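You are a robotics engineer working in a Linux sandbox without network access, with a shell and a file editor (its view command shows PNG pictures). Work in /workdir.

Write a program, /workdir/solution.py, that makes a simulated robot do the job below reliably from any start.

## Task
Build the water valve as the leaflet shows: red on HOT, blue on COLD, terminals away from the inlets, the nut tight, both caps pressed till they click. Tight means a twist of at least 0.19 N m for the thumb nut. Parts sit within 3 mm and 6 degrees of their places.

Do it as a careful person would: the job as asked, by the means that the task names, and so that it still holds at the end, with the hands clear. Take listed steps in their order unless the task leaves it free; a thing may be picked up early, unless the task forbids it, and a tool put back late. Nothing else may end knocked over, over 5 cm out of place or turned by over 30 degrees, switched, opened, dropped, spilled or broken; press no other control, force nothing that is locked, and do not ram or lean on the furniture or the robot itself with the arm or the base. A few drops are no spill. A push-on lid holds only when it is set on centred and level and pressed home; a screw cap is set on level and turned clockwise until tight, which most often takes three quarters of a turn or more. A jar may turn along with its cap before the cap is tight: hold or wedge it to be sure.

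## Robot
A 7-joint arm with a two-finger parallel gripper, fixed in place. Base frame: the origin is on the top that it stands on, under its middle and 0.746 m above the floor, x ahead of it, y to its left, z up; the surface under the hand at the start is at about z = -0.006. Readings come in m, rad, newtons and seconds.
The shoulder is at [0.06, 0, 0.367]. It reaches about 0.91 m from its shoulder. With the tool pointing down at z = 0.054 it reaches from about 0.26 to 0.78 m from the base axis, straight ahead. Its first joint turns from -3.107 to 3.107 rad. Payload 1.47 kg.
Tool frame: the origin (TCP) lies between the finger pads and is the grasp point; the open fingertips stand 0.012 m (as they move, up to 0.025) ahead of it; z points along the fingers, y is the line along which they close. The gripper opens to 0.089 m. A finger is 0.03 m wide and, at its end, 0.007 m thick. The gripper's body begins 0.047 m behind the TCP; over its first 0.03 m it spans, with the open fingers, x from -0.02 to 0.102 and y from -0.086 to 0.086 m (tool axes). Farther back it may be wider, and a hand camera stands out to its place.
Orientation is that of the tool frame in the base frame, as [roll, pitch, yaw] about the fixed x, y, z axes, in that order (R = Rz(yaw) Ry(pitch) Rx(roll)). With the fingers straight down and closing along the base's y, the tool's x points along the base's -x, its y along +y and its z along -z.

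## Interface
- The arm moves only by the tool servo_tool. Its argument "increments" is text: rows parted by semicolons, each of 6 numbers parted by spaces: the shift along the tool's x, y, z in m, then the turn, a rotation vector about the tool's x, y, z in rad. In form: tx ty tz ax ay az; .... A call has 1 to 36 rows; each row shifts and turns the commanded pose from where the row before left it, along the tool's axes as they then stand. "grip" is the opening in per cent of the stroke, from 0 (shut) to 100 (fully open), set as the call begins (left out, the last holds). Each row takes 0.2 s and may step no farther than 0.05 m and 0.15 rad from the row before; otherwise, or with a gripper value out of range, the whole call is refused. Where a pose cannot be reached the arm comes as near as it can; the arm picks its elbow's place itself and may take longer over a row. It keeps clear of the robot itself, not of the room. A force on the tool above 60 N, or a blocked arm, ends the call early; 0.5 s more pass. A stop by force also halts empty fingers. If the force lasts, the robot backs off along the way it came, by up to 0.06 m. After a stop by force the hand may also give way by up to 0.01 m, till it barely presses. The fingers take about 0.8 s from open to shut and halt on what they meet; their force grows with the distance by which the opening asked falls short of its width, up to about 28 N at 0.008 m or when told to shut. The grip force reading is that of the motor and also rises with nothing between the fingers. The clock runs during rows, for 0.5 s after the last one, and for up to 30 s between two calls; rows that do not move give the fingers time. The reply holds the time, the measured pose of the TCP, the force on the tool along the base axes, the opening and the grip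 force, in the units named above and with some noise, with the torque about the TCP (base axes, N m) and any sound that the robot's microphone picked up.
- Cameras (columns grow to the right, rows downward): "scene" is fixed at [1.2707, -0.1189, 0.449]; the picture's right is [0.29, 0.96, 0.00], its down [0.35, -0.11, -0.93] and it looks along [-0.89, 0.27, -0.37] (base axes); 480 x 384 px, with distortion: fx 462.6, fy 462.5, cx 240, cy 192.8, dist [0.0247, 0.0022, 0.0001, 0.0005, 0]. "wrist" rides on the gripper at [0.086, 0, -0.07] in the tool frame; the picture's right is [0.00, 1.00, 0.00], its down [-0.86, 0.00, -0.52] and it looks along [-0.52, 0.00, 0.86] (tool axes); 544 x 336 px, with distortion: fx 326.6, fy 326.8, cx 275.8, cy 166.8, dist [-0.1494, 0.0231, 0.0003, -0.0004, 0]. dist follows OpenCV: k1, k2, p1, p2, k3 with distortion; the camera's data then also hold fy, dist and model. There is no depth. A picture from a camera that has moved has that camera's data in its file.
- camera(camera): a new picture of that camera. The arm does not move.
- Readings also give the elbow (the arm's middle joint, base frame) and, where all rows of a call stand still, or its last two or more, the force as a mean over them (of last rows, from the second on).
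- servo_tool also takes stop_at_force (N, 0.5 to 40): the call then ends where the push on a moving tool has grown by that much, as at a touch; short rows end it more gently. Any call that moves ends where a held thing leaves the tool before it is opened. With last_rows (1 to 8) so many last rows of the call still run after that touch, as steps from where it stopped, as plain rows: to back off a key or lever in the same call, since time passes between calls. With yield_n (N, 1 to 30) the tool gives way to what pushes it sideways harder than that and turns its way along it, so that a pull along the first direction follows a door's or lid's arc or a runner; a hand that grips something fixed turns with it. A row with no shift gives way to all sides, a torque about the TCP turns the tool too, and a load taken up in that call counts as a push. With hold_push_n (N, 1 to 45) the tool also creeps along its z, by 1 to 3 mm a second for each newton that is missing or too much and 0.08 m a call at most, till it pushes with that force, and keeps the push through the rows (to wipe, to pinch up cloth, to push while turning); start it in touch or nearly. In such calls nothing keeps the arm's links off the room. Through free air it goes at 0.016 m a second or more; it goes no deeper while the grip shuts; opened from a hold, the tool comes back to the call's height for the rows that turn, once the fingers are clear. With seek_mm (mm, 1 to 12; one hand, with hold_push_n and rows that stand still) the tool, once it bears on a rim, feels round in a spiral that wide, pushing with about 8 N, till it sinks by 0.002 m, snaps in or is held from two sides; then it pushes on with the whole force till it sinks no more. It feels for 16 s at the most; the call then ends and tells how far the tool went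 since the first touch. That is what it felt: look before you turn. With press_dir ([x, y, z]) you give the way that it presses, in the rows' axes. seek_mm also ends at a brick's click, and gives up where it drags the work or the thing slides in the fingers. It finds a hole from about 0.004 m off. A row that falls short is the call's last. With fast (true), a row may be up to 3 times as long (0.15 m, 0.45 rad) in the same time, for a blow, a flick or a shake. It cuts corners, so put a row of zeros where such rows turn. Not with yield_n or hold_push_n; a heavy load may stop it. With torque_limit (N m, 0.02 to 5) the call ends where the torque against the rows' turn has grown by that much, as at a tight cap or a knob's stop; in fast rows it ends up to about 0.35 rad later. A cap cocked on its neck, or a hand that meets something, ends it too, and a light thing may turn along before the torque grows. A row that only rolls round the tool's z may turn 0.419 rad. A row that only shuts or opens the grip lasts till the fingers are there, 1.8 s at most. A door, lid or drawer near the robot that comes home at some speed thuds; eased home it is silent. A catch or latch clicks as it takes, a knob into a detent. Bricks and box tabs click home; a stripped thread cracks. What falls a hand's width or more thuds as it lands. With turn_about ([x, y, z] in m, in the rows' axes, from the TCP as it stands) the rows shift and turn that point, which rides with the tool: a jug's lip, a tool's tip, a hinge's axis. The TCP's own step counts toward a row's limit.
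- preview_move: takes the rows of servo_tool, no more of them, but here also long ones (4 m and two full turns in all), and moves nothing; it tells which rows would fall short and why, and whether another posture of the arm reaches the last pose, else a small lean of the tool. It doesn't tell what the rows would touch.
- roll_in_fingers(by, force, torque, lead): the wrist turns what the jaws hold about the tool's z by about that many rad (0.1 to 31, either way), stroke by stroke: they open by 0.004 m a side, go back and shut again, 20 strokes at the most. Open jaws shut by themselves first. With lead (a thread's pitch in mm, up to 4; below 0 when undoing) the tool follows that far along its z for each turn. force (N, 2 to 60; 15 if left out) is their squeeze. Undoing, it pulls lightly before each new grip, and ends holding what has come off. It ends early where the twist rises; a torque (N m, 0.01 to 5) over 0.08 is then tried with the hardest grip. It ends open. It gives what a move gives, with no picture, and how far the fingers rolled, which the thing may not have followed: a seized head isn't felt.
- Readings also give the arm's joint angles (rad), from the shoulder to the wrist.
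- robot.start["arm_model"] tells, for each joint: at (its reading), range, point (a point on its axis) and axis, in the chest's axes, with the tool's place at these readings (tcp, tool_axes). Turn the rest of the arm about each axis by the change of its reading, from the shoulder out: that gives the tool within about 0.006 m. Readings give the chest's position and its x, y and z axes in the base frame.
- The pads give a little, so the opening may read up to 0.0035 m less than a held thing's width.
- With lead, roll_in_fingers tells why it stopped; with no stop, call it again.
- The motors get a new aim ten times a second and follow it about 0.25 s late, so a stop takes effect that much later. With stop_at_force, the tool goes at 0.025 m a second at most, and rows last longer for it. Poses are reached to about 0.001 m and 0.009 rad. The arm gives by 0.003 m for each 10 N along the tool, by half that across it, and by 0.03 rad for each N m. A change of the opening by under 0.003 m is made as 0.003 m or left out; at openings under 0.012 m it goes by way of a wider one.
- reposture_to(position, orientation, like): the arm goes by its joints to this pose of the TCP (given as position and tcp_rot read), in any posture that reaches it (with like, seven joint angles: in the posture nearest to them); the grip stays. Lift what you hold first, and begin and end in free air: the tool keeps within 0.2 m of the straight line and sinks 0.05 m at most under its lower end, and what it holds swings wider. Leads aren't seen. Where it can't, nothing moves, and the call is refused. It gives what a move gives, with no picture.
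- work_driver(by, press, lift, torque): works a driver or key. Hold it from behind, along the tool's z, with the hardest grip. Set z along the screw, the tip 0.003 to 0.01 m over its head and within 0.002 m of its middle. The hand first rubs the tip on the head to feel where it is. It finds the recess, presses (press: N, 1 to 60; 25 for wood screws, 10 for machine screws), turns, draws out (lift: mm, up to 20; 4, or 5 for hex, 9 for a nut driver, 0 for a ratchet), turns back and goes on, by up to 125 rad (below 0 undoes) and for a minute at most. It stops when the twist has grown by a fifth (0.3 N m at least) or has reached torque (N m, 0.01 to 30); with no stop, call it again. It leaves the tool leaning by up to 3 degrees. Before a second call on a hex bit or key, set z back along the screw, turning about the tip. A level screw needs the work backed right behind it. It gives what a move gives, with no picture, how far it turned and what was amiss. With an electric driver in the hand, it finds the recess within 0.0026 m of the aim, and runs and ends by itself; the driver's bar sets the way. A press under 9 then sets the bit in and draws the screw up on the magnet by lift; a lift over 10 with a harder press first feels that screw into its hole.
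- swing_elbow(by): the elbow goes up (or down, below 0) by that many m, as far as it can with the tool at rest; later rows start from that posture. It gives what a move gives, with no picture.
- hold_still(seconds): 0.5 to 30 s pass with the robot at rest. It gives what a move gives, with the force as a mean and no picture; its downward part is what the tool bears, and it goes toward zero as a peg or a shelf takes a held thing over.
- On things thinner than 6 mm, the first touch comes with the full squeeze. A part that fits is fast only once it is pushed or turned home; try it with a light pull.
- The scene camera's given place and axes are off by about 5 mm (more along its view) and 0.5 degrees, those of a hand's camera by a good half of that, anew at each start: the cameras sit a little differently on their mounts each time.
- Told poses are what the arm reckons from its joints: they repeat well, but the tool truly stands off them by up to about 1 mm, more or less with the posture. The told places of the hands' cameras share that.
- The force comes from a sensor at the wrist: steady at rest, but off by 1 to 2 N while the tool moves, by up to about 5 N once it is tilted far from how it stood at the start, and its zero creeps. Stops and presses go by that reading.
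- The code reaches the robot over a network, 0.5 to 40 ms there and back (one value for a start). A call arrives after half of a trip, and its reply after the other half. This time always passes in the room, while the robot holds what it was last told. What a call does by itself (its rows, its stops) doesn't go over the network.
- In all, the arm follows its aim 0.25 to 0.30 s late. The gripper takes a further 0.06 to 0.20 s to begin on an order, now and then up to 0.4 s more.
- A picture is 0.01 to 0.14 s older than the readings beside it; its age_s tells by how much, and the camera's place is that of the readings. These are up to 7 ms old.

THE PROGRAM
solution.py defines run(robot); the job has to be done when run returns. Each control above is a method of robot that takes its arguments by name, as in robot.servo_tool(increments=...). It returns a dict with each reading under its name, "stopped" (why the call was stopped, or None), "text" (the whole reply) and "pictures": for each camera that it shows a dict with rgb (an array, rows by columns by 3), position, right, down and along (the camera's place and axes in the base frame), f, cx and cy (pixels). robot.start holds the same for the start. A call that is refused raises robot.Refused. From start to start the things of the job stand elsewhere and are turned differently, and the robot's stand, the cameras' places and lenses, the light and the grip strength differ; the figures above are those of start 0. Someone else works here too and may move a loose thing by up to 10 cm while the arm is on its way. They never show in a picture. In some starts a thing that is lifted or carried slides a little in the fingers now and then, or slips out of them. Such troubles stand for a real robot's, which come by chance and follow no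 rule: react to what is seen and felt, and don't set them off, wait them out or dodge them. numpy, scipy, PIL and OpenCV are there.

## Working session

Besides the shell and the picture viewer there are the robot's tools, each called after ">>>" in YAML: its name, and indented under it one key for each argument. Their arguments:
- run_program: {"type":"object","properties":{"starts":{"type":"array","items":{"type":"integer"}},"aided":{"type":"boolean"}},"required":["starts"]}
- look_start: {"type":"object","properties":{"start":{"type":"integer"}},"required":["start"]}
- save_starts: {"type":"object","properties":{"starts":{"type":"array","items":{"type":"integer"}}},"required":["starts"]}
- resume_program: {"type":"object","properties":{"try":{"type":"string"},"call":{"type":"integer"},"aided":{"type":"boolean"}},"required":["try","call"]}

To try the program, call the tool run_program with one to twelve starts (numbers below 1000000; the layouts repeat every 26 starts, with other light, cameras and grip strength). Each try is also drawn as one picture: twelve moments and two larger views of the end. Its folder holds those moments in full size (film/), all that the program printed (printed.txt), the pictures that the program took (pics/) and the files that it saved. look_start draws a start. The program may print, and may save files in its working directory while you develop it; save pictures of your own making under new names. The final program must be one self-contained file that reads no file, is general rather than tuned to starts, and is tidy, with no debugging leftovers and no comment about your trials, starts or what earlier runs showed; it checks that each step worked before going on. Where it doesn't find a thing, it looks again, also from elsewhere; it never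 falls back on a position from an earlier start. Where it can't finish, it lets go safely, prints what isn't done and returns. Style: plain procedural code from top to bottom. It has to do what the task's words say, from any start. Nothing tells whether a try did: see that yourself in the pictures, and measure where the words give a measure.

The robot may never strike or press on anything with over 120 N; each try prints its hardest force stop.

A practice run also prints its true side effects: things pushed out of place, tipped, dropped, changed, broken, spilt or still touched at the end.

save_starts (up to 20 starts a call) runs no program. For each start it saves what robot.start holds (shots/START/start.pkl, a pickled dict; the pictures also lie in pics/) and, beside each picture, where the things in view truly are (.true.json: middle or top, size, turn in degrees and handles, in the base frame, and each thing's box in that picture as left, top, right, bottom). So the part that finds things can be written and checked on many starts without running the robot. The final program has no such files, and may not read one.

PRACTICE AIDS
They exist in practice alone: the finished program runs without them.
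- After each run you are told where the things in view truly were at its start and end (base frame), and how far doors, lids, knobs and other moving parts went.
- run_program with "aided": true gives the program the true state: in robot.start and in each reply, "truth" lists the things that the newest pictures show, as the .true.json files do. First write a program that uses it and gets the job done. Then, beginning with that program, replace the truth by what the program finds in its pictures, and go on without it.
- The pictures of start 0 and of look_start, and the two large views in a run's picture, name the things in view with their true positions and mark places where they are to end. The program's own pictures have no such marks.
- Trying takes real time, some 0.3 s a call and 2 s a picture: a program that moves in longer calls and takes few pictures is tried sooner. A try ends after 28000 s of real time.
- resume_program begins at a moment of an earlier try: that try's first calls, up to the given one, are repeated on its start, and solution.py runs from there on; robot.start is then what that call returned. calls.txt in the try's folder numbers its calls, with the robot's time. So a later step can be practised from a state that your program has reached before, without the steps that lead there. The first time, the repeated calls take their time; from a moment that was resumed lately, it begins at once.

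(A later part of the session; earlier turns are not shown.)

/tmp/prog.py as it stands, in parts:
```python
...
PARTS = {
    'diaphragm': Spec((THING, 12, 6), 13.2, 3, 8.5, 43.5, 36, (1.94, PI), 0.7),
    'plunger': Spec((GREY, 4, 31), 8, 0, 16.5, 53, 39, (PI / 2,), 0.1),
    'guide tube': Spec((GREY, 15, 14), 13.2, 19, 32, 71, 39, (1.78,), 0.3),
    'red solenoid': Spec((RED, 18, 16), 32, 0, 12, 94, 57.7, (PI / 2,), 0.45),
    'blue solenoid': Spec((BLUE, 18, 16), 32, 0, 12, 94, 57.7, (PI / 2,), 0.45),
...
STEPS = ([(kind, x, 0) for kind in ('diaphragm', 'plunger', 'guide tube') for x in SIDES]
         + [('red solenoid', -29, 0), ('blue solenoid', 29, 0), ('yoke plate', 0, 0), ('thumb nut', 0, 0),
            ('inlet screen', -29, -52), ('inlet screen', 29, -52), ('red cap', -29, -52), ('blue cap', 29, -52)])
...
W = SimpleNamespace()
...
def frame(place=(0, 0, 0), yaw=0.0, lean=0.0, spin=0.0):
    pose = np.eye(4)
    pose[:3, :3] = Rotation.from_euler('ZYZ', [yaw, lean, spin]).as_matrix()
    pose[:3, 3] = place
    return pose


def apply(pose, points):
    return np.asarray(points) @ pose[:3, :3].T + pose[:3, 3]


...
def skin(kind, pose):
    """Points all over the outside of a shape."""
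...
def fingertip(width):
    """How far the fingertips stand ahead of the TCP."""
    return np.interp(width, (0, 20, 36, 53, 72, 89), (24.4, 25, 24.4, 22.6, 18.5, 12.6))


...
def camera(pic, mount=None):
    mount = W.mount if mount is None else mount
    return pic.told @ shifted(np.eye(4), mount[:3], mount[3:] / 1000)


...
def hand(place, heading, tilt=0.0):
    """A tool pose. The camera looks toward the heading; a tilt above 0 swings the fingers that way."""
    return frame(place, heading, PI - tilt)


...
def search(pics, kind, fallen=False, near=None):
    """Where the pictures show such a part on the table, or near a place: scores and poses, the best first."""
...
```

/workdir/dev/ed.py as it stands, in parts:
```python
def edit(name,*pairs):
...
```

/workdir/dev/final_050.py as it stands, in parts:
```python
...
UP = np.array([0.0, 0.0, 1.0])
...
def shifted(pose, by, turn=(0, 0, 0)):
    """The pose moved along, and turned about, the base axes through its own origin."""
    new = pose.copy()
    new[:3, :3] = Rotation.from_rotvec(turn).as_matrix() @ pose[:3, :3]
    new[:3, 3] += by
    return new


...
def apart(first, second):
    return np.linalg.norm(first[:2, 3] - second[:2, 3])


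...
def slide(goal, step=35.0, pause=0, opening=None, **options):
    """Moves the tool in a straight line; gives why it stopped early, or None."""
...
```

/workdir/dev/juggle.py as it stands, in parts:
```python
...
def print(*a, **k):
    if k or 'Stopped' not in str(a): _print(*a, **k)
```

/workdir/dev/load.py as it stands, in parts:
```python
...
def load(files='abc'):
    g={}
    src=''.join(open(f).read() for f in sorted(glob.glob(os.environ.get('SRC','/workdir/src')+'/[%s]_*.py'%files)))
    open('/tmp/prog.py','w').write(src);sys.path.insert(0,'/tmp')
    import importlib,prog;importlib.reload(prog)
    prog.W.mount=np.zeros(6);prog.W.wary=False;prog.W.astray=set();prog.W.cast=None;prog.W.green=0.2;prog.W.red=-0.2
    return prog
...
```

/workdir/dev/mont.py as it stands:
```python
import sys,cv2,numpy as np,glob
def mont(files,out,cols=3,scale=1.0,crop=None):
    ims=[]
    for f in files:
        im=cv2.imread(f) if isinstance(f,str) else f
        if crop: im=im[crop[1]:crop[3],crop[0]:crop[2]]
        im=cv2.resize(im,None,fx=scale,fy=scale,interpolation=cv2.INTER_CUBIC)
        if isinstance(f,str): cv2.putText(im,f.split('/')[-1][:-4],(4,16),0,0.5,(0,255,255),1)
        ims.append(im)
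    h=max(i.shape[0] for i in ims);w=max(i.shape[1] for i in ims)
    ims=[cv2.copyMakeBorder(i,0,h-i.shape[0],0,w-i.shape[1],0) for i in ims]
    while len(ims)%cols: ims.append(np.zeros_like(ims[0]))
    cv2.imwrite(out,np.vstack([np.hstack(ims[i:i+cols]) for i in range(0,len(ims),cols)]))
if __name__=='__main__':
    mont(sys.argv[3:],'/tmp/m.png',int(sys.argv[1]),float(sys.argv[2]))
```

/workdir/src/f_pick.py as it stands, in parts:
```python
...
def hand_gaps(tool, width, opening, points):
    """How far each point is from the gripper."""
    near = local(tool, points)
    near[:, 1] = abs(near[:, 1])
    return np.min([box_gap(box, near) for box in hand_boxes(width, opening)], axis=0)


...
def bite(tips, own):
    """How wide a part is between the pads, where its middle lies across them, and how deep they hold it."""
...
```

View /workdir/dev/s156_sheet.png

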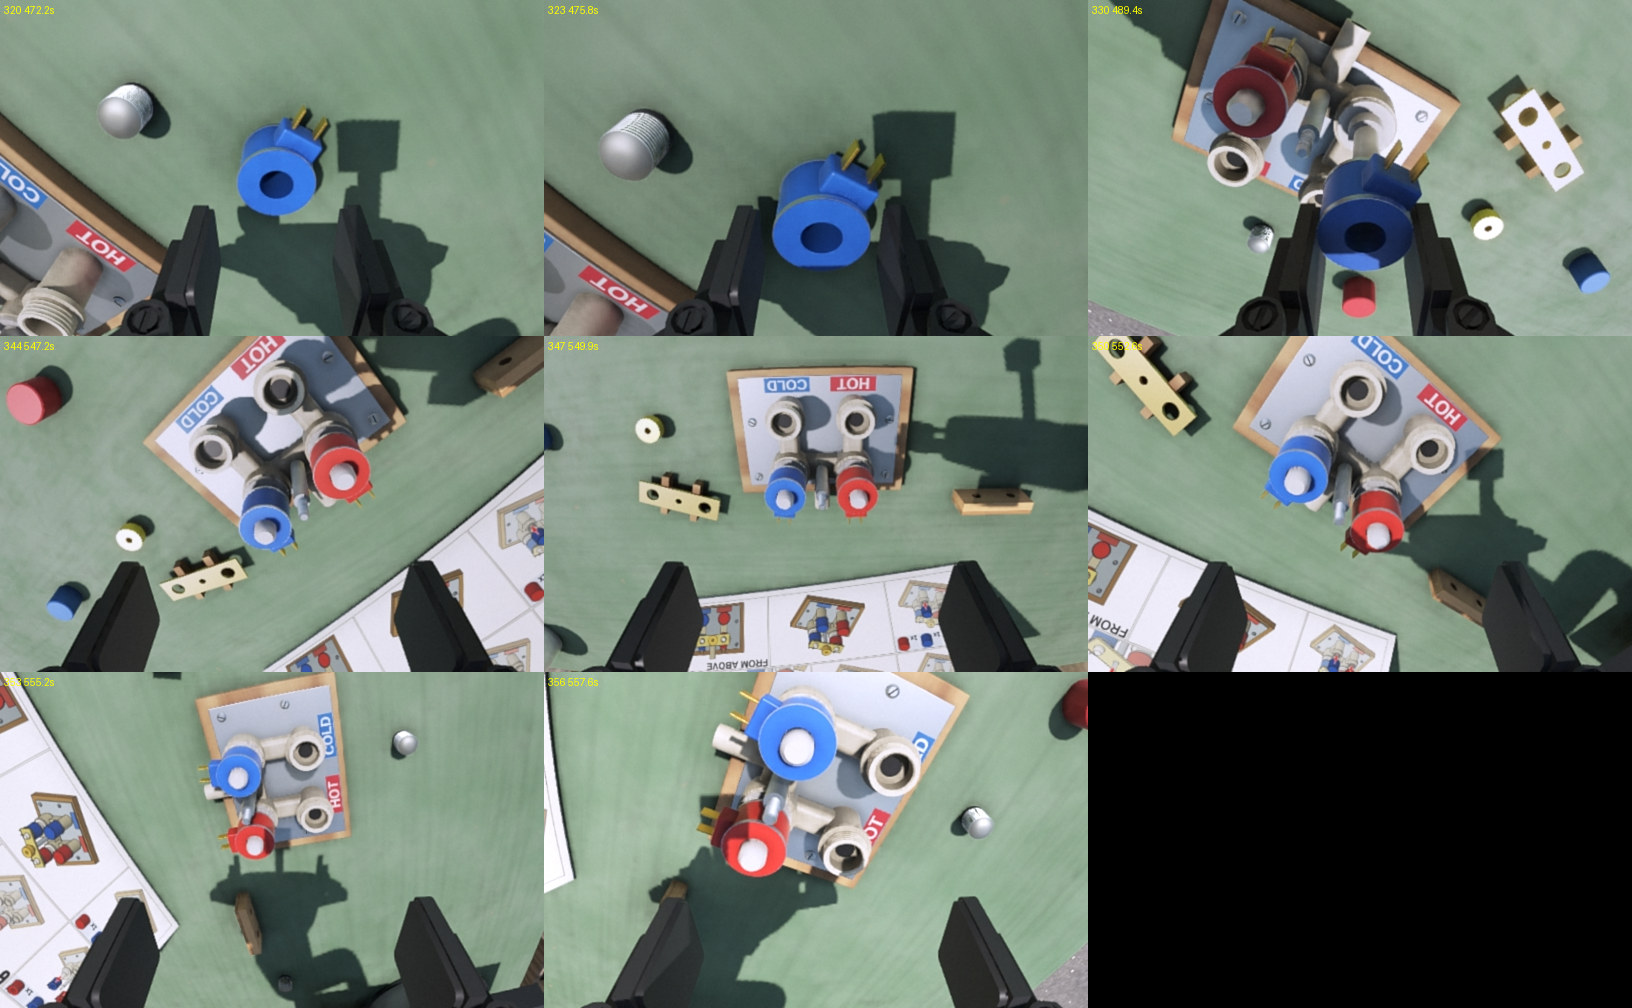

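```bash
cd /workdir/dev; cat su.py | head -60; echo ------; cat l2.py | head -60; echo -----; cat bycall.py | head -30; cat build.py; cat ed.py
```

```text
from l2 import *
from mont import mont
def setup(run,table=None,files='abcdefg',stock=True):
    P=load(files);W=P.W
    vars(W).update(mount=np.zeros(6), table=-6.0, green=0.2, red=-0.2, leaflet=None,heard='', held=None, misses=[], loose=[], fitted=[], astray=set(), wary=False)
    early=rawpics(P,run,0,72);it=iter(early);pf=P.picture_from
    P.picture_from=lambda pose:next(it);P.find_valve();P.picture_from=pf
    close=[p for p in early if p.told[2,3]<340 and abs(p.told[2,2]+0.856)<0.02]
    P.fit_valve(close)
    if table is None:
        lows=[p for p in rawpics(P,run,72,82)];table=min(p.told[2,3] for p in lows)-70-8.5-P.fingertip(13.2)
    W.table=table
    W.valve=P.refine(close,'valve',P.shifted(W.valve,(table-W.valve[2,3])*P.UP),(0,1,5,6,7,8,9,10,11),(3,2,1.5))
    first=[p for p in early if p.n<=close[-1].n]
    P.find_leaflet(first);W.overview=first
    if stock: P.take_stock(first);W.fixtures=P.KDTree(P.clutter(first,W.valve[:3,3],500))
    print('valve',W.valve[:3,3],np.degrees(P.yaw_of(W.valve)),'mount',W.mount)
    return P,W
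def fitted(P,n): P.W.fitted=[(k,P.W.valve@P.frame((x,y,P.PARTS[k].seat))) for k,x,y in P.STEPS[:n]]
def crop(P,p,items,place,r=30,sc=3):
    x,y=np.rint(P.project(p,place)).astype(int)
    im=cv2.copyMakeBorder(draw(P,p,items,sc),sc*r,sc*r,sc*r,sc*r,0)[max(sc*y,0):sc*y+2*sc*r,max(sc*x,0):sc*x+2*sc*r].copy()
    cv2.putText(im,str(p.n),(2,12),0,0.45,(0,255,255),1);return im
------
import json,glob,cv2,numpy as np
from load import *
def rawpics(P,run,lo,hi,width=89):
    d='/workdir/runs/'+run
    ns=[int(l.split()[0]) for l in open(d+'/calls.txt') if l.split()[-1:]==['camera']]
    fs=sorted(glob.glob(d+'/pics/*_wrist.png'),key=lambda f:int(f.split('/')[-1].split('_')[0]))[1:]
    out=[]
    for n,f in zip(ns,fs):
        if lo<=n<=hi:
            s=json.load(open(f[:-3]+'json'));s['rgb']=cv2.imread(f)[...,::-1]
            C=np.eye(4);C[:3,:3]=np.transpose([s['right'],s['down'],s['along']]);C[:3,3]=np.array(s['position'])*1000
            M=np.eye(4);M[:3,:3]=P.Rotation.from_matrix(np.transpose([[0,1,0],[-.856,0,-.517],[-.517,0,.856]])).as_matrix();M[:3,3]=(86,0,-70)
            p=P.prepare(s,C@np.linalg.inv(M),width);p.rgb=s['rgb'];p.n=n;out.append(p)
    return out
-----
import sys,glob,cv2,numpy as np
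from mont import mont
def files(run):
    d='/workdir/runs/'+run
    ns=[int(l.split()[0]) for l in open(d+'/calls.txt') if l.split()[-1:]==['camera']]
    fs=sorted(glob.glob(d+'/pics/*_wrist.png'),key=lambda f:int(f.split('/')[-1].split('_')[0]))[1:]
    return dict(zip(ns,fs))
if __name__=='__main__':
    F=files(sys.argv[1]);sel=[]
    for a in sys.argv[4:]:
        lo,_,hi=a.partition('-');sel+=[n for n in F if int(lo)<=n<=int(hi or lo)]
    ims=[]
    for n in sel:
        im=cv2.imread(F[n]);cv2.putText(im,str(n),(4,24),0,0.8,(0,255,255),2);ims.append(im)
    mont(ims,'/tmp/m.png',int(sys.argv[2]),float(sys.argv[3]))
import sys,glob,re
src=''.join(open(f).read() for f in sorted(glob.glob('/workdir/src/[a-z]_*.py')))
if 'final' in sys.argv:
    src=''.join(l for l in src.splitlines(True) if not l.rstrip().endswith('#D'))
else:
    src=''.join((l.replace('print(','dprint(',1) if l.rstrip().endswith('#D') else l) for l in src.splitlines(True))
    for f in sys.argv[1:]: src+='\n'+open(f).read()
    src+=open('/workdir/dev/tail.py').read()
compile(src,'s','exec');open('/workdir/solution.py','w').write(src);print(len(src.splitlines()),'lines')
def edit(name,*pairs):
    import glob
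    f=glob.glob('/workdir/src/'+name+'_*.py')[0] if len(name)==1 else name
    s=open(f).read()
    for p in pairs:
        if len(p)==2:
            a,b=p;assert s.count(a)==1,(f,s.count(a),a);s=s.replace(a,b)
        else:
            a,z,b=p;i=s.index(a);j=s.index(z,i+1) if z else len(s);s=s[:i]+b+s[j:]
    open(f,'w').write(s)
```

```bash
cd /workdir/runs; for d in 050_* 046_* 047_*; do python3 - "$d" <<'E'
import sys
d=sys.argv[1]
L=[l.split() for l in open(d+'/calls.txt') if l[0].isdigit()]
out=[]
for a,b in zip(L,L[1:]):
    if b[3]=='servo_tool' and a[3]=='servo_tool' and float(b[1])-float(a[1])>9: out.append((b[0],b[1],round(float(b[1])-float(a[1]),1)))
print(d,out)
E
done; ls /workdir/src; grep -n "#D" /workdir/src/*.py | cut -c1-220 | head -50
```

```text
050_start153 []
050_start154 []
050_start155 [('217', '346.7', 17.2)]
050_start156 [('334', '514.6', 17.2), ('339', '537.8', 17.1)]
050_start157 []
050_start158 [('374', '610.1', 17.1)]
050_start159 []
050_start160 []
050_start161 []
050_start162 []
050_start163 []
050_start164 []
046_start141 []
046_start142 [('718', '1272.5', 17.6)]
046_start143 []
046_start144 []
046_start145 []
046_start146 [('540', '952.3', 17.5)]
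046_start147 [('249', '375.9', 17.1), ('524', '967.4', 17.6)]
046_start148 [('551', '935.9', 17.8)]
046_start149 []
046_start150 []
046_start151 []
046_start152 []
047_start1030 []
047_start1033 [('219', '334.2', 17.2)]
047_start1049 [('247', '373.8', 17.4)]
047_start1097 []
047_start1119 []
047_start133 []
047_start150 [('87', '146.5', 17.1)]
047_start151 [('377', '577.2', 17.2)]
a_head.py
b_geo.py
c_see.py
d_move.py
e_find.py
f_pick.py
g_fit.py
z_run.py
/workdir/src/e_find.py:19:        print('valve', round(float(score), 2), 'cast', W.cast)  #D
/workdir/src/e_find.py:55:    print('leaflet', between(W.valve, W.leaflet)[:2, 3].round(), round(yaw_of(between(W.valve, W.leaflet)), 2))  #D
/workdir/src/e_find.py:99:    print('measured', W.valve[:3, 3].round(1), round(yaw_of(W.valve), 3), 'mount', W.mount.round(1), 'rise', round(rise, 1), [round(float(match(pic, 'valve', W.valve, 0)[0]), 2) for pic in pics]
/workdir/src/e_find.py:276:        print('    block', round(float(evidence), 2))  #D
/workdir/src/e_find.py:283:            print('    mouth', np.array([facing, radius]))  #D
/workdir/src/e_find.py:284:    print('  ends', round(float(evidence), 2))  #D
/workdir/src/e_find.py:296:    print('locate', kind, hunch.pose[:2, 3].round(), round(float(promise(hunch)), 2), part and np.array([*part.pose[:2, 3].round(), part.pose[2, 2], part.score, part.lead]))  #D
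/workdir/src/e_find.py:307:    print('  round', len(pics), round(float(score), 2), pose is not None and pose[:3, 2:].T.ravel())  #D
/workdir/src/e_find.py:312:        print('  any', round(float(leaning_score), 2), leaning is not None and leaning[:3, 2:].T.ravel())  #D
/workdir/src/e_find.py:323:    print('on valve', kind, round(float(score), 2), pose is not None and between(W.valve, pose)[:3, 2:].T.ravel())  #D
/workdir/src/e_find.py:336:        print('  patch', local(W.valve, places[-1]).round(), votes.max().round(2))  #D
/workdir/src/f_pick.py:141:    print('grasp', round(best.cost, 1), 'polar', polar(best.tool), 'grip', between(best.tool, part.pose)[:3, 3], 'yaw', round(yaw_of(between(part.pose, best.tool)), 2), np.array([best.width, be
/workdir/src/f_pick.py:149:    print('  there', round(float(score), 2))  #D
/workdir/src/f_pick.py:182:    print('  held', between(W.tool, part.pose)[:3, 3], between(W.tool, pose)[:3, 3], between(W.tool, gripped)[:3, 3], np.round([yaw_of(between(part.pose, p)) for p in (pose, gripped)], 3), roun
/workdir/src/f_pick.py:231:    print('set down', spot.round(), polar(tool))  #D
/workdir/src/g_fit.py:21:        print('  refit', between(carried, seen)[:3, 2:].T.ravel(), np.array([likeness(pic, held.kind, pose, 1) for pose in (carried, seen)]))  #D
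/workdir/src/g_fit.py:27:    print('  line up', polar(home), 'valve', valve[:3, 3] - W.valve[:3, 3], 'servo', W.aim[:3, 3] - W.tool[:3, 3], 'sag', np.array([likeness(pic, held.kind, shifted(carried, -sag * UP), 1) for sa
/workdir/src/g_fit.py:41:            print('  first', W.tool[:3, 3] - home[:3, 3])  #D
/workdir/src/g_fit.py:43:        print('  in', W.tool[:3, 3] - home[:3, 3], W.reply['contact_force'], W.reply.get('heard'))  #D
/workdir/src/g_fit.py:50:        print('  seek', W.tool[:3, 3] - home[:3, 3], W.reply['contact_force'], W.reply['stopped'], W.reply.get('heard'))  #D
/workdir/src/g_fit.py:69:        print('  roll', local(W.valve, W.tool[:3, 3]), W.reply['fingers rolled'], W.reply['joint angles'][6], why, W.reply.get('heard'))  #D
/workdir/src/g_fit.py:77:            print('  twist', why, W.width)  #D
/workdir/src/g_fit.py:99:            print('  press', W.reply['contact_force'], W.reply['stopped'], W.heard)  #D
/workdir/src/g_fit.py:105:    print('  eased', local(W.valve, W.tool[:3, 3]), W.reply['contact_force'])  #D
/workdir/src/g_fit.py:115:        print('  askew', round(np.degrees(askew), 1), round(float(agreement(pics, kind, part.pose, 4)), 2))  #D
/workdir/src/g_fit.py:145:    print('  top', W.tool[:3, 3] - top[:3, 3])  #D
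/workdir/src/g_fit.py:148:        print('  rub', W.tool[:3, 3] - top[:3, 3], W.reply['stopped'])  #D
/workdir/src/g_fit.py:180:            print('SETBACK', why)  #D
/workdir/src/z_run.py:12:    print('fixtures', W.fixtures.n)  #D
```

```bash
cd /workdir/dev; cat > pl.py <<'E'
from l2 import *
import sys
np.set_printoptions(precision=1,suppress=True,linewidth=200)
P=load('abcdefg');W=P.W
vars(W).update(mount=np.zeros(6), table=0.0, cast=None,green=0.2, red=-0.2, leaflet=None,heard='', held=None, misses=[], loose=[], fitted=[], astray=set(), wary=False)
W.valve=P.frame((470,200,0))
for n in (6,7):
    W.fitted=[(k,W.valve@P.frame((x,y,P.PARTS[k].seat))) for k,x,y in P.STEPS[:n]]
    kind,x,y=P.STEPS[n];seat=W.valve@P.frame((x,y,P.PARTS[kind].seat))
    pts=np.vstack([P.skin(*t) for t in [('valve',W.valve)]+W.fitted]);pts=pts[pts[:,2]>seat[2,3]+16]
    own=P.skin(kind,seat)
    print(kind)
    for turn in range(0,180,10):
        row=[]
        for off in (-9,-5,0,5,9):
            tips=P.hand(seat[:3,3]+12*P.UP,np.radians(turn))@P.frame((off,0,0))
            w,c,d=P.bite(tips,own);tool=tips@P.frame((0,c,-P.fingertip(w)))
            row+=[P.hand_gaps(tool,32,37,pts).min() if abs(w-32)<1 else np.nan]
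        top=P.hand(P.apply(seat,(26+P.fingertip(18))*P.UP),np.radians(turn))
        print(turn,np.array(row),'touch',round(P.hand_gaps(top,18,18,pts[pts[:,2]>seat[2,3]+27]).min(),1))
E
python3 pl.py; python3 bycall.py 050_start158 3 1 360-385; cp /tmp/m.png m158.png; python3 bycall.py 047_start151 3 1 366-376;  cp /tmp/m.png m151.png; grep -n "solenoid" -A14 ../runs/047_start151/dev.txt | cut -c1-200 | sed -n 1,60p
```

```text
red solenoid
0 [nan nan nan nan nan] touch 2.4
10 [nan nan nan nan nan] touch 2.4
20 [nan nan nan nan nan] touch 2.4
30 [nan nan nan nan nan] touch 2.4
40 [nan nan nan nan nan] touch 2.4
50 [nan nan nan nan nan] touch 0.7
60 [ nan  nan  nan -1.8  2.2] touch -0.8
70 [-8.2 -8.2 -7.2 -3.1 -1. ] touch 1.3
80 [-6.9 -6.9 -6.9 -6.2 -4. ] touch 2.4
90 [-6.4 -6.5 -6.5 -6.5 -6.4] touch 2.4
100 [-4.  -6.2 -6.9 -6.9 -6.9] touch 2.4
110 [-1.  -3.1 -7.2 -8.2 -8.2] touch 1.3
120 [ nan  nan  nan -8.2 -8.2] touch -0.8
130 [nan nan nan nan nan] touch 0.7
140 [nan nan nan nan nan] touch 2.4
150 [nan nan nan nan nan] touch 2.4
160 [nan nan nan nan nan] touch 2.4
170 [nan nan nan nan nan] touch 2.4
blue solenoid
0 [nan nan nan nan nan] touch 2.4
10 [nan nan nan nan nan] touch 2.4
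20 [nan nan nan nan nan] touch 2.4
30 [nan nan nan nan nan] touch 2.4
40 [nan nan nan nan nan] touch 2.4
50 [nan nan nan nan nan] touch 0.7
60 [ nan  nan  nan -8.2 -8.2] touch -0.8
70 [-1.  -3.1 -7.2 -8.2 -8.2] touch 1.3
80 [-4.  -6.2 -6.9 -6.9 -6.9] touch 2.4
90 [-6.4 -6.5 -6.5 -6.5 -6.4] touch 2.4
100 [-6.9 -6.9 -6.9 -6.2 -4. ] touch 2.4
110 [-8.2 -8.2 -7.2 -3.1 -1. ] touch 1.3
120 [ nan  nan  nan -1.8  2.2] touch -0.8
130 [nan nan nan nan nan] touch 0.7
140 [nan nan nan nan nan] touch 2.4
150 [nan nan nan nan nan] touch 2.4
160 [nan nan nan nan nan] touch 2.4
170 [nan nan nan nan nan] touch 2.4
61:#315 locate red solenoid [684. -54.] 0.73 [685.   -53.     1.     0.82   0.21]
62-#315     block 1.03
63-#315     mouth [0.92 7.68]
64-#315     mouth [0.92 7.65]
65-#315   ends 1.48
66-#315 grasp 3.3 polar [634.25   3.06  31.55  -2.52   0.  ] grip [ 9.    0.   36.55] yaw -2.09 [32. 45.] None 43
67-#321   there 0.76
68-#324   there 0.72
69-#325   held [ 9.04  0.25 36.18] [ 8.83  0.01 35.43] [ 8.83 -0.01 35.43] [-0.02 -0.02] 32.0
70-#331   line up [480.18   3.62  88.15   0.48   0.  ] valve [ 0.18 -0.11  0.43] servo [-0.07 -0.33  0.45] sag [0.73 0.74 0.63 0.46 0.35 0.24 0.14 0.05]
71-#333   in [0.17 0.17 0.38] [-0.5, 0.2, 0.7] None
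72-#337   top [0.5  0.42 0.46]
73-#347   askew -0.9 0.52
74:#357 locate blue solenoid [505. 319.] 0.8 [506.   319.     1.     0.77   0.21]
75-#357     block 0.73
76-#357     mouth [0.92 7.7 ]
77-#357     mouth [0.92 7.7 ]
78-#357   ends 1.12
79-#357 grasp 3.9 polar [539.56   3.76  31.55   0.39   0.  ] grip [ 9.   -0.   36.55] yaw -1.05 [32. 45.] None 34
80-#363   there 0.74
81-#366   there 0.74
82-#367   held [ 8.81  0.06 36.5 ] [ 8.88  0.16 35.57] [ 8.88 -0.03 35.57] [0.01 0.01] 32.0
83-#373   line up [537.23   3.56  88.27   1.58  -0.  ] valve [-0.33  0.09  0.31] servo [-0.5  -0.24 -0.13] sag [0.48 0.54 0.53 0.35 0.14 0.12 0.11 0.06]
84-#375   first [ 0.24 -0.62  1.56]
85-#376   in [0.74 0.48 1.66] [-1.0, -0.5, 0.8] None
86-#377   seek [0.74 1.58 1.36] [-2.3, -1.2, 7.3] None None
87-#381   top [-0.44 -0.26  0.46]
88-#391   askew -4.2 0.49
```

View /workdir/dev/m158.png

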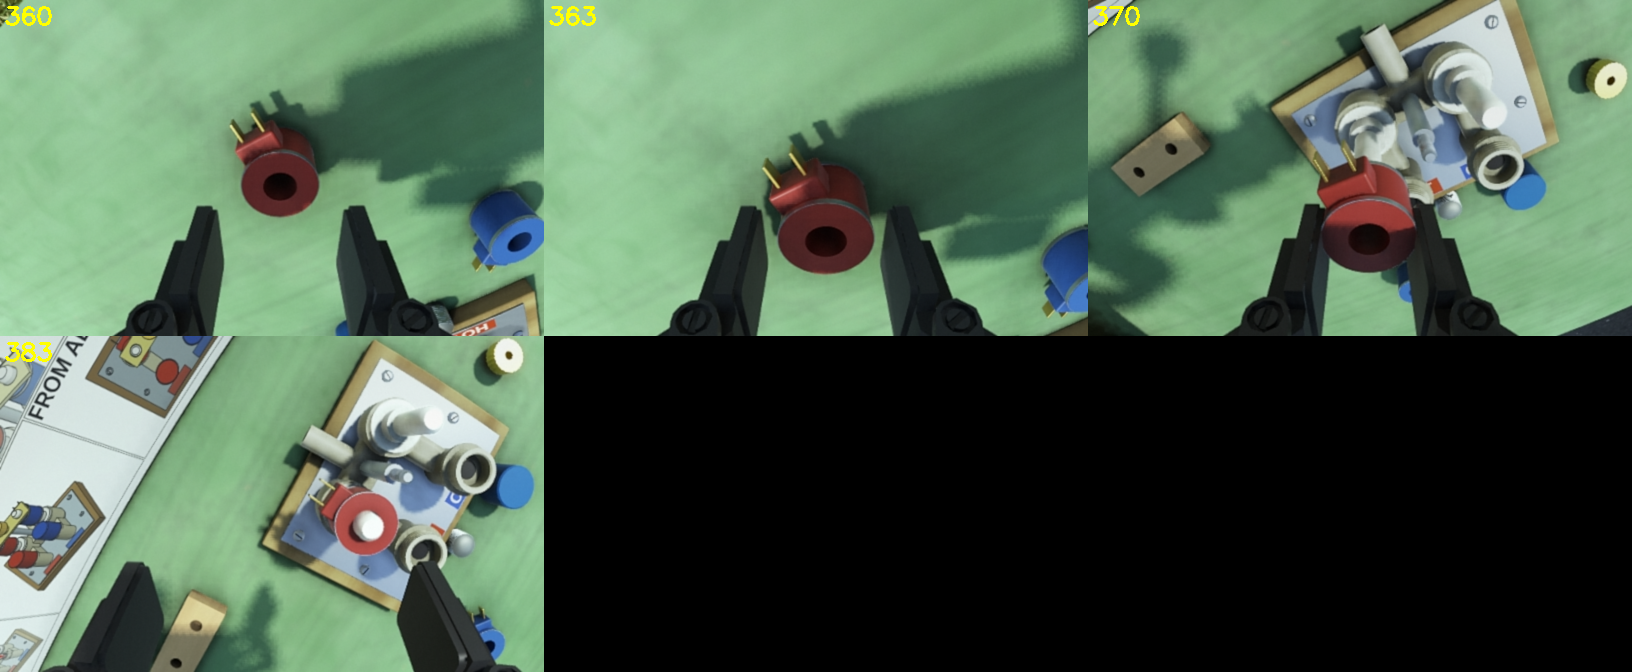

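```bash
cd /workdir; cat > solution.py <<'E'
def run(robot):
    print(robot.start['text'])
    r = robot.servo_tool(increments='0 0 -0.03 0 0 0; 0 0 -0.03 0 0 0')
    r = robot.camera(camera='wrist')
    for t in r.get('truth', []):
        print(t)
E
```

```text
(no output)
```

>>> resume_program:
  try: "050_start156"
  call: 339
  aided: true

```text
start 156: the program ran to its end; ended at 539 s after 2 calls; force stops 0; side effects: none; picture: runs/051_start156/film.png
truly, at the start (base frame, m): valve diaphragm middle [0.486, 0.316, 0.003], turned 51.0 degrees; valve plunger middle [0.576, 0.085, 0.01], turned 16.0 degrees; guide tube middle [0.335, 0.028, 0.022], turned -30.0 degrees; red solenoid middle [0.383, 0.289, 0.007], turned 160.0 degrees; inlet screen middle [0.147, 0.229, 0.005], turned 169.0 degrees; valve diaphragm middle [0.189, 0.295, 0.003], turned -28.0 degrees; valve plunger middle [0.281, 0.072, 0.01], turned -88.0 degrees; guide tube middle [0.328, 0.154, 0.022], turned 80.0 degrees; blue solenoid middle [0.424, 0.019, 0.007], turned -159.0 degrees; inlet screen middle [0.483, 0.058, 0.005], turned -36.0 degrees; yoke plate middle [0.627, 0.247, 0.008], turned -17.0 degrees; red dust cap middle [0.593, 0.034, 0.007], turned -166.0 degrees; blue dust cap middle [0.783, 0.169, 0.007], turned -88.0 degrees; thumb nut middle [0.64, 0.167, 0.003], turned 118.0 degrees; plunger holder middle [0.287, 0.252, 0.01], turned 0.0 degrees; leaflet middle [0.481, 0.479, 0.127], turned 10.0 degrees
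truly, at the end (base frame, m): guide tube middle [0.444, 0.205, 0.061], turned -20.0 degrees; red solenoid middle [0.444, 0.213, 0.065], turned 0.0 degrees; inlet screen middle [0.147, 0.229, 0.005], turned 169.0 degrees; guide tube middle [0.501, 0.205, 0.061], turned 67.0 degrees; blue solenoid middle [0.503, 0.212, 0.065], turned -7.0 degrees; inlet screen middle [0.483, 0.058, 0.005], turned -36.0 degrees; yoke plate middle [0.627, 0.247, 0.008], turned -17.0 degrees; red dust cap middle [0.593, 0.034, 0.007], turned -166.0 degrees; blue dust cap middle [0.783, 0.169, 0.007], turned -88.0 degrees; thumb nut middle [0.64, 0.167, 0.003], turned 118.0 degrees; plate rest middle [0.627, 0.247, 0.0], turned -17.0 degrees; plunger holder middle [0.287, 0.252, 0.01], turned 0.0 degrees; leaflet middle [0.481, 0.479, 0.127], turned 10.0 degrees
ol's z of: [5.411, -2.094]
the tool went since the first touch: [0.0003, -0.0001, -0.0008]
chest position: [-0.0001, 0.0002, 0.367]
chest axes: [[1.0, 0.0, 0.0001], [0.0, 1.0, 0.0], [-0.0001, 0.0, 1.0]]
{'name': 'valve diaphragm', 'centre': [0.443, 0.205, 0.039], 'size': [0.024, 0.024, 0.017], 'yaw': 31.0, 'tilt': 0, 'foot_top_z': [0.03, 0.047]}
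{'name': 'valve plunger', 'centre': [0.443, 0.205, 0.049], 'size': [0.008, 0.008, 0.032], 'yaw': 26.0, 'tilt': 0, 'foot_top_z': [0.033, 0.065]}
{'name': 'guide tube', 'centre': [0.444, 0.205, 0.061], 'size': [0.032, 0.032, 0.055], 'yaw': -20.0, 'tilt': 0, 'foot_top_z': [0.033, 0.088]}
{'name': 'red solenoid', 'centre': [0.444, 0.213, 0.065], 'size': [0.032, 0.047, 0.026], 'yaw': 0.0, 'tilt': 0, 'foot_top_z': [0.052, 0.078]}
{'name': 'inlet screen', 'centre': [0.147, 0.229, 0.005], 'size': [0.019, 0.019, 0.022], 'yaw': 169.0, 'tilt': 0, 'foot_top_z': [-0.006, 0.017]}
{'name': 'valve diaphragm', 'centre': [0.502, 0.205, 0.039], 'size': [0.024, 0.024, 0.017], 'yaw': -79.0, 'tilt': 0, 'foot_top_z': [0.03, 0.047]}
{'name': 'valve plunger', 'centre': [0.502, 0.205, 0.049], 'size': [0.008, 0.008, 0.032], 'yaw': -88.0, 'tilt': 0, 'foot_top_z': [0.033, 0.065]}
{'name': 'guide tube', 'centre': [0.501, 0.205, 0.061], 'size': [0.032, 0.032, 0.055], 'yaw': 67.0, 'tilt': 0, 'foot_top_z': [0.033, 0.088]}
{'name': 'blue solenoid', 'centre': [0.503, 0.212, 0.065], 'size': [0.032, 0.047, 0.026], 'yaw': -7.0, 'tilt': 0, 'foot_top_z': [0.052, 0.078]}
{'name': 'inlet screen', 'centre': [0.483, 0.058, 0.005], 'size': [0.019, 0.019, 0.022], 'yaw': -36.0, 'tilt': 0, 'foot_top_z': [-0.006, 0.017]}
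{'name': 'yoke plate', 'centre': [0.627, 0.247, 0.008], 'size': [0.088, 0.026, 0.003], 'yaw': -17.0, 'tilt': 0, 'foot_top_z': [0.006, 0.009]}
{'name': 'red dust cap', 'centre': [0.593, 0.034, 0.007], 'size': [0.032, 0.032, 0.026], 'yaw': -166.0, 'tilt': 0, 'foot_top_z': [-0.006, 0.02]}
{'name': 'blue dust cap', 'centre': [0.783, 0.169, 0.007], 'size': [0.032, 0.032, 0.026], 'yaw': -88.0, 'tilt': 0, 'foot_top_z': [-0.006, 0.02]}
{'name': 'thumb nut', 'centre': [0.64, 0.167, 0.003], 'size': [0.025, 0.025, 0.017], 'yaw': 118.0, 'tilt': 0, 'foot_top_z': [-0.006, 0.011]}
{'name': 'plate rest', 'centre': [0.627, 0.247, 0.0], 'size': [0.042, 0.048, 0.012], 'yaw': -17.0, 'tilt': 0, 'foot_top_z': [-0.006, 0.006]}
{'name': 'plunger holder', 'centre': [0.287, 0.252, 0.01], 'size': [0.08, 0.032, 0.014], 'yaw': 0.0, 'tilt': 90, 'foot_top_z': [-0.006, 0.026]}
```

```bash
cd /workdir; cp solution.py dev/probe_last.py; cp dev/final_050.py solution.py
```

```text
(no output)
```

```bash
cd /workdir; head -22 runs/051_start156/printed.txt | cut -c1-250; cd runs; python3 - <<'E'
import glob,re
for d in sorted(glob.glob('0[34]*_start*/dev.txt')):
    kind=None;out=[]
    for l in open(d):
        m=re.search(r'locate (\w+ ?\w*) ',l)
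        if m: kind=m.group(1)
        if kind and 'solenoid' in kind:
            m=re.search(r'  (in|top|rub|seek|first) \[(.*?)\]',l)
            if m: out.append(f"{m.group(1)}{float(m.group(2).split()[2]):.1f}")
            m=re.search(r'askew (\S+)',l)
            if m: out.append('a'+m.group(1)+' |')
    print(d[:14],' '.join(out))
E
```

```text
time_s: 537.8
position: [0.5005, 0.1996, 0.112]
tcp_rot: [-3.129, 0.009, 2.071]
contact_force: [0.6, -0.4, 7.3]
mean force: [0.89, 0.18, 8.14]
torque: [0.12, -0.14, 0.0]
width: 0.0189
grasp_force: 0.8
joint angles: [0.36, 0.421, 0.066, 2.178, -0.07, 0.555, -1.59]
elbow: [0.2161, 0.062, 0.6131]
joints allow a turn about the tool's z of: [5.411, -2.094]
the tool went since the first touch: [0.0003, -0.0001, -0.0008]
chest position: [-0.0001, 0.0002, 0.367]
chest axes: [[1.0, 0.0, 0.0001], [0.0, 1.0, 0.0], [-0.0001, 0.0, 1.0]]
{'name': 'valve diaphragm', 'centre': [0.443, 0.205, 0.039], 'size': [0.024, 0.024, 0.017], 'yaw': 31.0, 'tilt': 0, 'foot_top_z': [0.03, 0.047]}
{'name': 'valve plunger', 'centre': [0.443, 0.205, 0.049], 'size': [0.008, 0.008, 0.032], 'yaw': 26.0, 'tilt': 0, 'foot_top_z': [0.033, 0.065]}
{'name': 'guide tube', 'centre': [0.444, 0.205, 0.061], 'size': [0.032, 0.032, 0.055], 'yaw': -20.0, 'tilt': 0, 'foot_top_z': [0.033, 0.088]}
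{'name': 'red solenoid', 'centre': [0.444, 0.213, 0.065], 'size': [0.032, 0.047, 0.026], 'yaw': 0.0, 'tilt': 0, 'foot_top_z': [0.052, 0.078]}
{'name': 'inlet screen', 'centre': [0.147, 0.229, 0.005], 'size': [0.019, 0.019, 0.022], 'yaw': 169.0, 'tilt': 0, 'foot_top_z': [-0.006, 0.017]}
{'name': 'valve diaphragm', 'centre': [0.502, 0.205, 0.039], 'size': [0.024, 0.024, 0.017], 'yaw': -79.0, 'tilt': 0, 'foot_top_z': [0.03, 0.047]}
{'name': 'valve plunger', 'centre': [0.502, 0.205, 0.049], 'size': [0.008, 0.008, 0.032], 'yaw': -88.0, 'tilt': 0, 'foot_top_z': [0.033, 0.065]}
{'name': 'guide tube', 'centre': [0.501, 0.205, 0.061], 'size': [0.032, 0.032, 0.055], 'yaw': 67.0, 'tilt': 0, 'foot_top_z': [0.033, 0.088]}
030_start75/de in1.1 top0.7 a-1.4 | in1.3 top0.8 a-0.0 |
030_start76/de in0.1 top0.9 a-2.0 | in0.5 top0.7 a-0.0 |
030_start77/de 
030_start78/de first1.8 in1.8 seek1.5 top0.8 a3.1 | a-0.5 | in1.2 top0.8 a0.6 |
030_start79/de in0.6 top0.7 a-1.0 | in-0.2 top0.6 a0.1 |
030_start80/de in0.6 top0.7 a-2.9 | a0.9 | in0.4 top0.5 a1.8 |
030_start81/de in0.6 top0.6 a4.5 | a-0.1 | in1.0 top0.5 a-6.4 | a0.1 |
030_start82/de in0.8 top0.8 a-0.3 | in0.8 top0.8 a-1.1 |
031_start55/de 
031_start56/de 
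031_start58/de 
031_start61/de 
031_start64/de 
031_start67/de 
031_start69/de 
031_start72/de 
034_start100/d in0.6 top0.6 a-0.3 | in1.2 top0.4 a-0.3 |
034_start101/d first1.6 in1.6 seek0.7 top0.7 a-0.2 | in1.1 top0.5 a-0.3 |
034_start102/d in0.2 top0.8 a3.5 | a-1.0 | in0.6 top0.5 a-0.6 |
034_start103/d in0.3 top0.9 a-0.9 | in-0.1 top0.7 a-1.0 |
034_start94/de in-0.3 top0.5 a-0.2 | in0.5 top0.6 a-0.6 |
034_start96/de first5.0 in5.2 seek2.1 top6.6 rub0.6 a1.7 | in0.8 top0.6 a8.2 | a0.2 |
034_start97/de in0.7 top0.6 a-0.6 | in0.6 top0.8 a-1.3 |
034_start99/de in0.3 top0.6 a0.2 | in1.2 top0.7 a-1.3 |
035_start128/d in0.4 top0.6 a0.2 | in0.7 top0.5 a-0.9 |
035_start129/d in1.1 top0.6 a-1.3 | in0.0 top0.5 a-0.9 |
035_start130/d in1.1 top0.6 a-1.3 | first1.7 in1.7 seek1.2 top0.5 a-4.9 | a0.1 |
035_start131/d in0.3 top0.7 a-0.5 | in0.8 top0.7 a-0.5 |
035_start92/de in1.0 top0.8 a-0.5 | in1.2 top0.7 a-1.1 |
035_start94/de in1.2 top0.7 a-0.6 | in1.1 top0.8 a-0.9 |
035_start96/de in1.1 top0.9 a2.2 | a0.4 | in0.0 top0.9 a-0.1 |
035_start99/de in1.1 top0.7 a0.2 | in0.9 top0.6 a-1.4 |
037_start132/d in-0.2 top0.2 a-1.3 | in1.4 top0.5 a-0.5 |
037_start57/de in0.7 top0.7 a1.0 | in-0.1 top0.6 a-0.3 |
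037_start61/de in0.8 top0.7 a-0.0 | in1.0 top1.0 a-0.7 |
037_start96/de in-0.5 top0.8 a-0.6 | in1.1 top0.8 a0.1 |
045_start1008/ 
045_start1017/ 
045_start1030/ 
045_start1033/ 
045_start1044/ 
045_start1049/ 
045_start1056/ 
045_start1067/ 
045_start1097/ 
045_start1118/ 
045_start1119/ 
045_start133/d 
047_start1030/ in-0.4 top0.7 a-1.1 | in0.3 top0.6 a-0.2 |
047_start1033/ in1.3 top0.5 a-0.6 | in-0.1 top0.2 a-0.4 |
047_start1049/ in0.5 top0.7 a-0.0 | in0.0 top0.4 a-0.0 |
047_start1097/ in0.3 top0.7 a0.7 | in1.2 top0.8 a0.2 |
047_start1119/ in1.5 top0.6 a-0.6 | in0.1 top0.3 a-1.4 |
047_start133/d in0.7 top1.0 a0.2 | in-0.4 top0.8 a0.4 |
047_start150/d in1.5 top0.8 a-0.8 | in1.1 top0.9 a-1.5 |
047_start151/d in0.4 top0.5 a-0.9 | first1.6 in1.7 seek1.4 top0.5 a-4.2 | a0.1 |
```

```bash
cd /workdir; cat > solution.py <<'E'
def run(robot):
    show = lambda r: print(r['position'], r['tcp_rot'], r['contact_force'], r['width'])
    show(robot.start)
    show(robot.servo_tool(increments='0 0 0 0 0 0; 0 0 0 0 0 0; 0 0 0 0 0 0', grip=41.5))
    show(robot.servo_tool(increments='; '.join(['0 0 -0.008 0 0 0'] * 4)))
    show(robot.servo_tool(increments='0 0 0 0 0 0; 0 0 0 0 0 0'))
E
```

```text
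(no output)
```

>>> resume_program:
  try: "050_start156"
  call: 334

```text
start 156: the program ran to its end; ended at 519 s after 3 calls; force stops 0; side effects: none; picture: runs/052_start156/film.png
truly, at the start (base frame, m): valve diaphragm middle [0.486, 0.316, 0.003], turned 51.0 degrees; valve plunger middle [0.576, 0.085, 0.01], turned 16.0 degrees; guide tube middle [0.335, 0.028, 0.022], turned -30.0 degrees; red solenoid middle [0.383, 0.289, 0.007], turned 160.0 degrees; inlet screen middle [0.147, 0.229, 0.005], turned 169.0 degrees; valve diaphragm middle [0.189, 0.295, 0.003], turned -28.0 degrees; valve plunger middle [0.281, 0.072, 0.01], turned -88.0 degrees; guide tube middle [0.328, 0.154, 0.022], turned 80.0 degrees; blue solenoid middle [0.424, 0.019, 0.007], turned -159.0 degrees; inlet screen middle [0.483, 0.058, 0.005], turned -36.0 degrees; yoke plate middle [0.627, 0.247, 0.008], turned -17.0 degrees; red dust cap middle [0.593, 0.034, 0.007], turned -166.0 degrees; blue dust cap middle [0.783, 0.169, 0.007], turned -88.0 degrees; thumb nut middle [0.64, 0.167, 0.003], turned 118.0 degrees; plunger holder middle [0.287, 0.252, 0.01], turned 0.0 degrees; leaflet middle [0.481, 0.479, 0.127], turned 10.0 degrees
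truly, at the end (base frame, m): guide tube middle [0.444, 0.205, 0.061], turned -20.0 degrees; red solenoid middle [0.444, 0.213, 0.065], turned 0.0 degrees; inlet screen middle [0.147, 0.229, 0.005], turned 169.0 degrees; guide tube middle [0.501, 0.205, 0.061], turned 69.0 degrees; blue solenoid middle [0.502, 0.212, 0.065], turned -5.0 degrees; inlet screen middle [0.483, 0.058, 0.005], turned -36.0 degrees; yoke plate middle [0.627, 0.247, 0.008], turned -17.0 degrees; red dust cap middle [0.593, 0.034, 0.007], turned -166.0 degrees; blue dust cap middle [0.783, 0.169, 0.007], turned -88.0 degrees; thumb nut middle [0.64, 0.167, 0.003], turned 118.0 degrees; plate rest middle [0.627, 0.247, 0.0], turned -17.0 degrees; plunger holder middle [0.287, 0.252, 0.01], turned 0.0 degrees; leaflet middle [0.481, 0.479, 0.127], turned 10.0 degrees
[0.5054, 0.1934, 0.0895] [3.119, -0.01, 2.078] [4.8, 7.1, 6.2] 0.032
[0.5051, 0.1939, 0.0893] [3.119, -0.01, 2.078] [-0.5, -0.6, 0.4] 0.0372
[0.5007, 0.1864, 0.1153] [-3.138, -0.004, 2.088] [-0.4, -0.2, 0.2] 0.0372
[0.5009, 0.1864, 0.1154] [-3.138, -0.004, 2.088] [-0.3, -0.5, 0.2] 0.0372
```

>>> resume_program:
  try: "050_start156"
  call: 337

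```text
start 156: the program ran to its end; ended at 523 s after 3 calls; force stops 0; side effects: none; picture: runs/053_start156/film.png
truly, at the start (base frame, m): valve diaphragm middle [0.486, 0.316, 0.003], turned 51.0 degrees; valve plunger middle [0.576, 0.085, 0.01], turned 16.0 degrees; guide tube middle [0.335, 0.028, 0.022], turned -30.0 degrees; red solenoid middle [0.383, 0.289, 0.007], turned 160.0 degrees; inlet screen middle [0.147, 0.229, 0.005], turned 169.0 degrees; valve diaphragm middle [0.189, 0.295, 0.003], turned -28.0 degrees; valve plunger middle [0.281, 0.072, 0.01], turned -88.0 degrees; guide tube middle [0.328, 0.154, 0.022], turned 80.0 degrees; blue solenoid middle [0.424, 0.019, 0.007], turned -159.0 degrees; inlet screen middle [0.483, 0.058, 0.005], turned -36.0 degrees; yoke plate middle [0.627, 0.247, 0.008], turned -17.0 degrees; red dust cap middle [0.593, 0.034, 0.007], turned -166.0 degrees; blue dust cap middle [0.783, 0.169, 0.007], turned -88.0 degrees; thumb nut middle [0.64, 0.167, 0.003], turned 118.0 degrees; plunger holder middle [0.287, 0.252, 0.01], turned 0.0 degrees; leaflet middle [0.481, 0.479, 0.127], turned 10.0 degrees
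truly, at the end (base frame, m): guide tube middle [0.444, 0.205, 0.061], turned -20.0 degrees; red solenoid middle [0.444, 0.213, 0.065], turned 0.0 degrees; inlet screen middle [0.147, 0.229, 0.005], turned 169.0 degrees; guide tube middle [0.502, 0.205, 0.061], turned 69.0 degrees; blue solenoid middle [0.503, 0.213, 0.065], turned -6.0 degrees; inlet screen middle [0.483, 0.058, 0.005], turned -36.0 degrees; yoke plate middle [0.627, 0.247, 0.008], turned -17.0 degrees; red dust cap middle [0.593, 0.034, 0.007], turned -166.0 degrees; blue dust cap middle [0.783, 0.169, 0.007], turned -88.0 degrees; thumb nut middle [0.64, 0.167, 0.003], turned 118.0 degrees; plate rest middle [0.627, 0.247, 0.0], turned -17.0 degrees; plunger holder middle [0.287, 0.252, 0.01], turned 0.0 degrees; leaflet middle [0.481, 0.479, 0.127], turned 10.0 degrees
[0.4982, 0.1986, 0.1165] [-3.116, 0.012, 2.089] [-0.7, -0.4, 0.4] 0.0185
[0.4982, 0.1986, 0.1165] [-3.116, 0.012, 2.089] [-0.4, -0.6, 0.4] 0.0372
[0.4981, 0.1995, 0.149] [-3.117, 0.012, 2.089] [-0.5, -0.6, 0.2] 0.0372
[0.4981, 0.1994, 0.1486] [-3.115, 0.012, 2.089] [-0.6, -0.6, 0.5] 0.0372
```

```bash
cd /workdir; cp dev/final_050.py solution.py
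```

```text
(no output)
```

```bash
cd /workdir/dev; cat > e54.py <<'E'
from ed import edit
edit('g',
("""    enough = {'yoke plate': 12, 'thumb nut': 9, 'red cap': 9, 'blue cap': 9}.get(kind, 1.5)
""","""    enough = 12 if kind == 'yoke plate' else 9 if kind.endswith(('solenoid', 'nut', 'cap')) else 1.5
"""),
("""    slide(shifted(top, 20 * UP), step=10, opening=opening, pause=3)
""","""    if apart(W.aim, W.tool) > 1.5:
        # A hand that was loaded sideways springs over as it comes free.
        W.aim = W.tool
    slide(shifted(top, 20 * UP), step=10, opening=opening, pause=3)
"""))
E
python3 e54.py; python3 build.py final; cp ../solution.py final_054.py; diff final_050.py final_054.py
```

```text
1524 lines
1355c1355
<     enough = {'yoke plate': 12, 'thumb nut': 9, 'red cap': 9, 'blue cap': 9}.get(kind, 1.5)
---
>     enough = 12 if kind == 'yoke plate' else 9 if kind.endswith(('solenoid', 'nut', 'cap')) else 1.5
1403a1404,1406
>     if apart(W.aim, W.tool) > 1.5:
>         # A hand that was loaded sideways springs over as it comes free.
>         W.aim = W.tool
```

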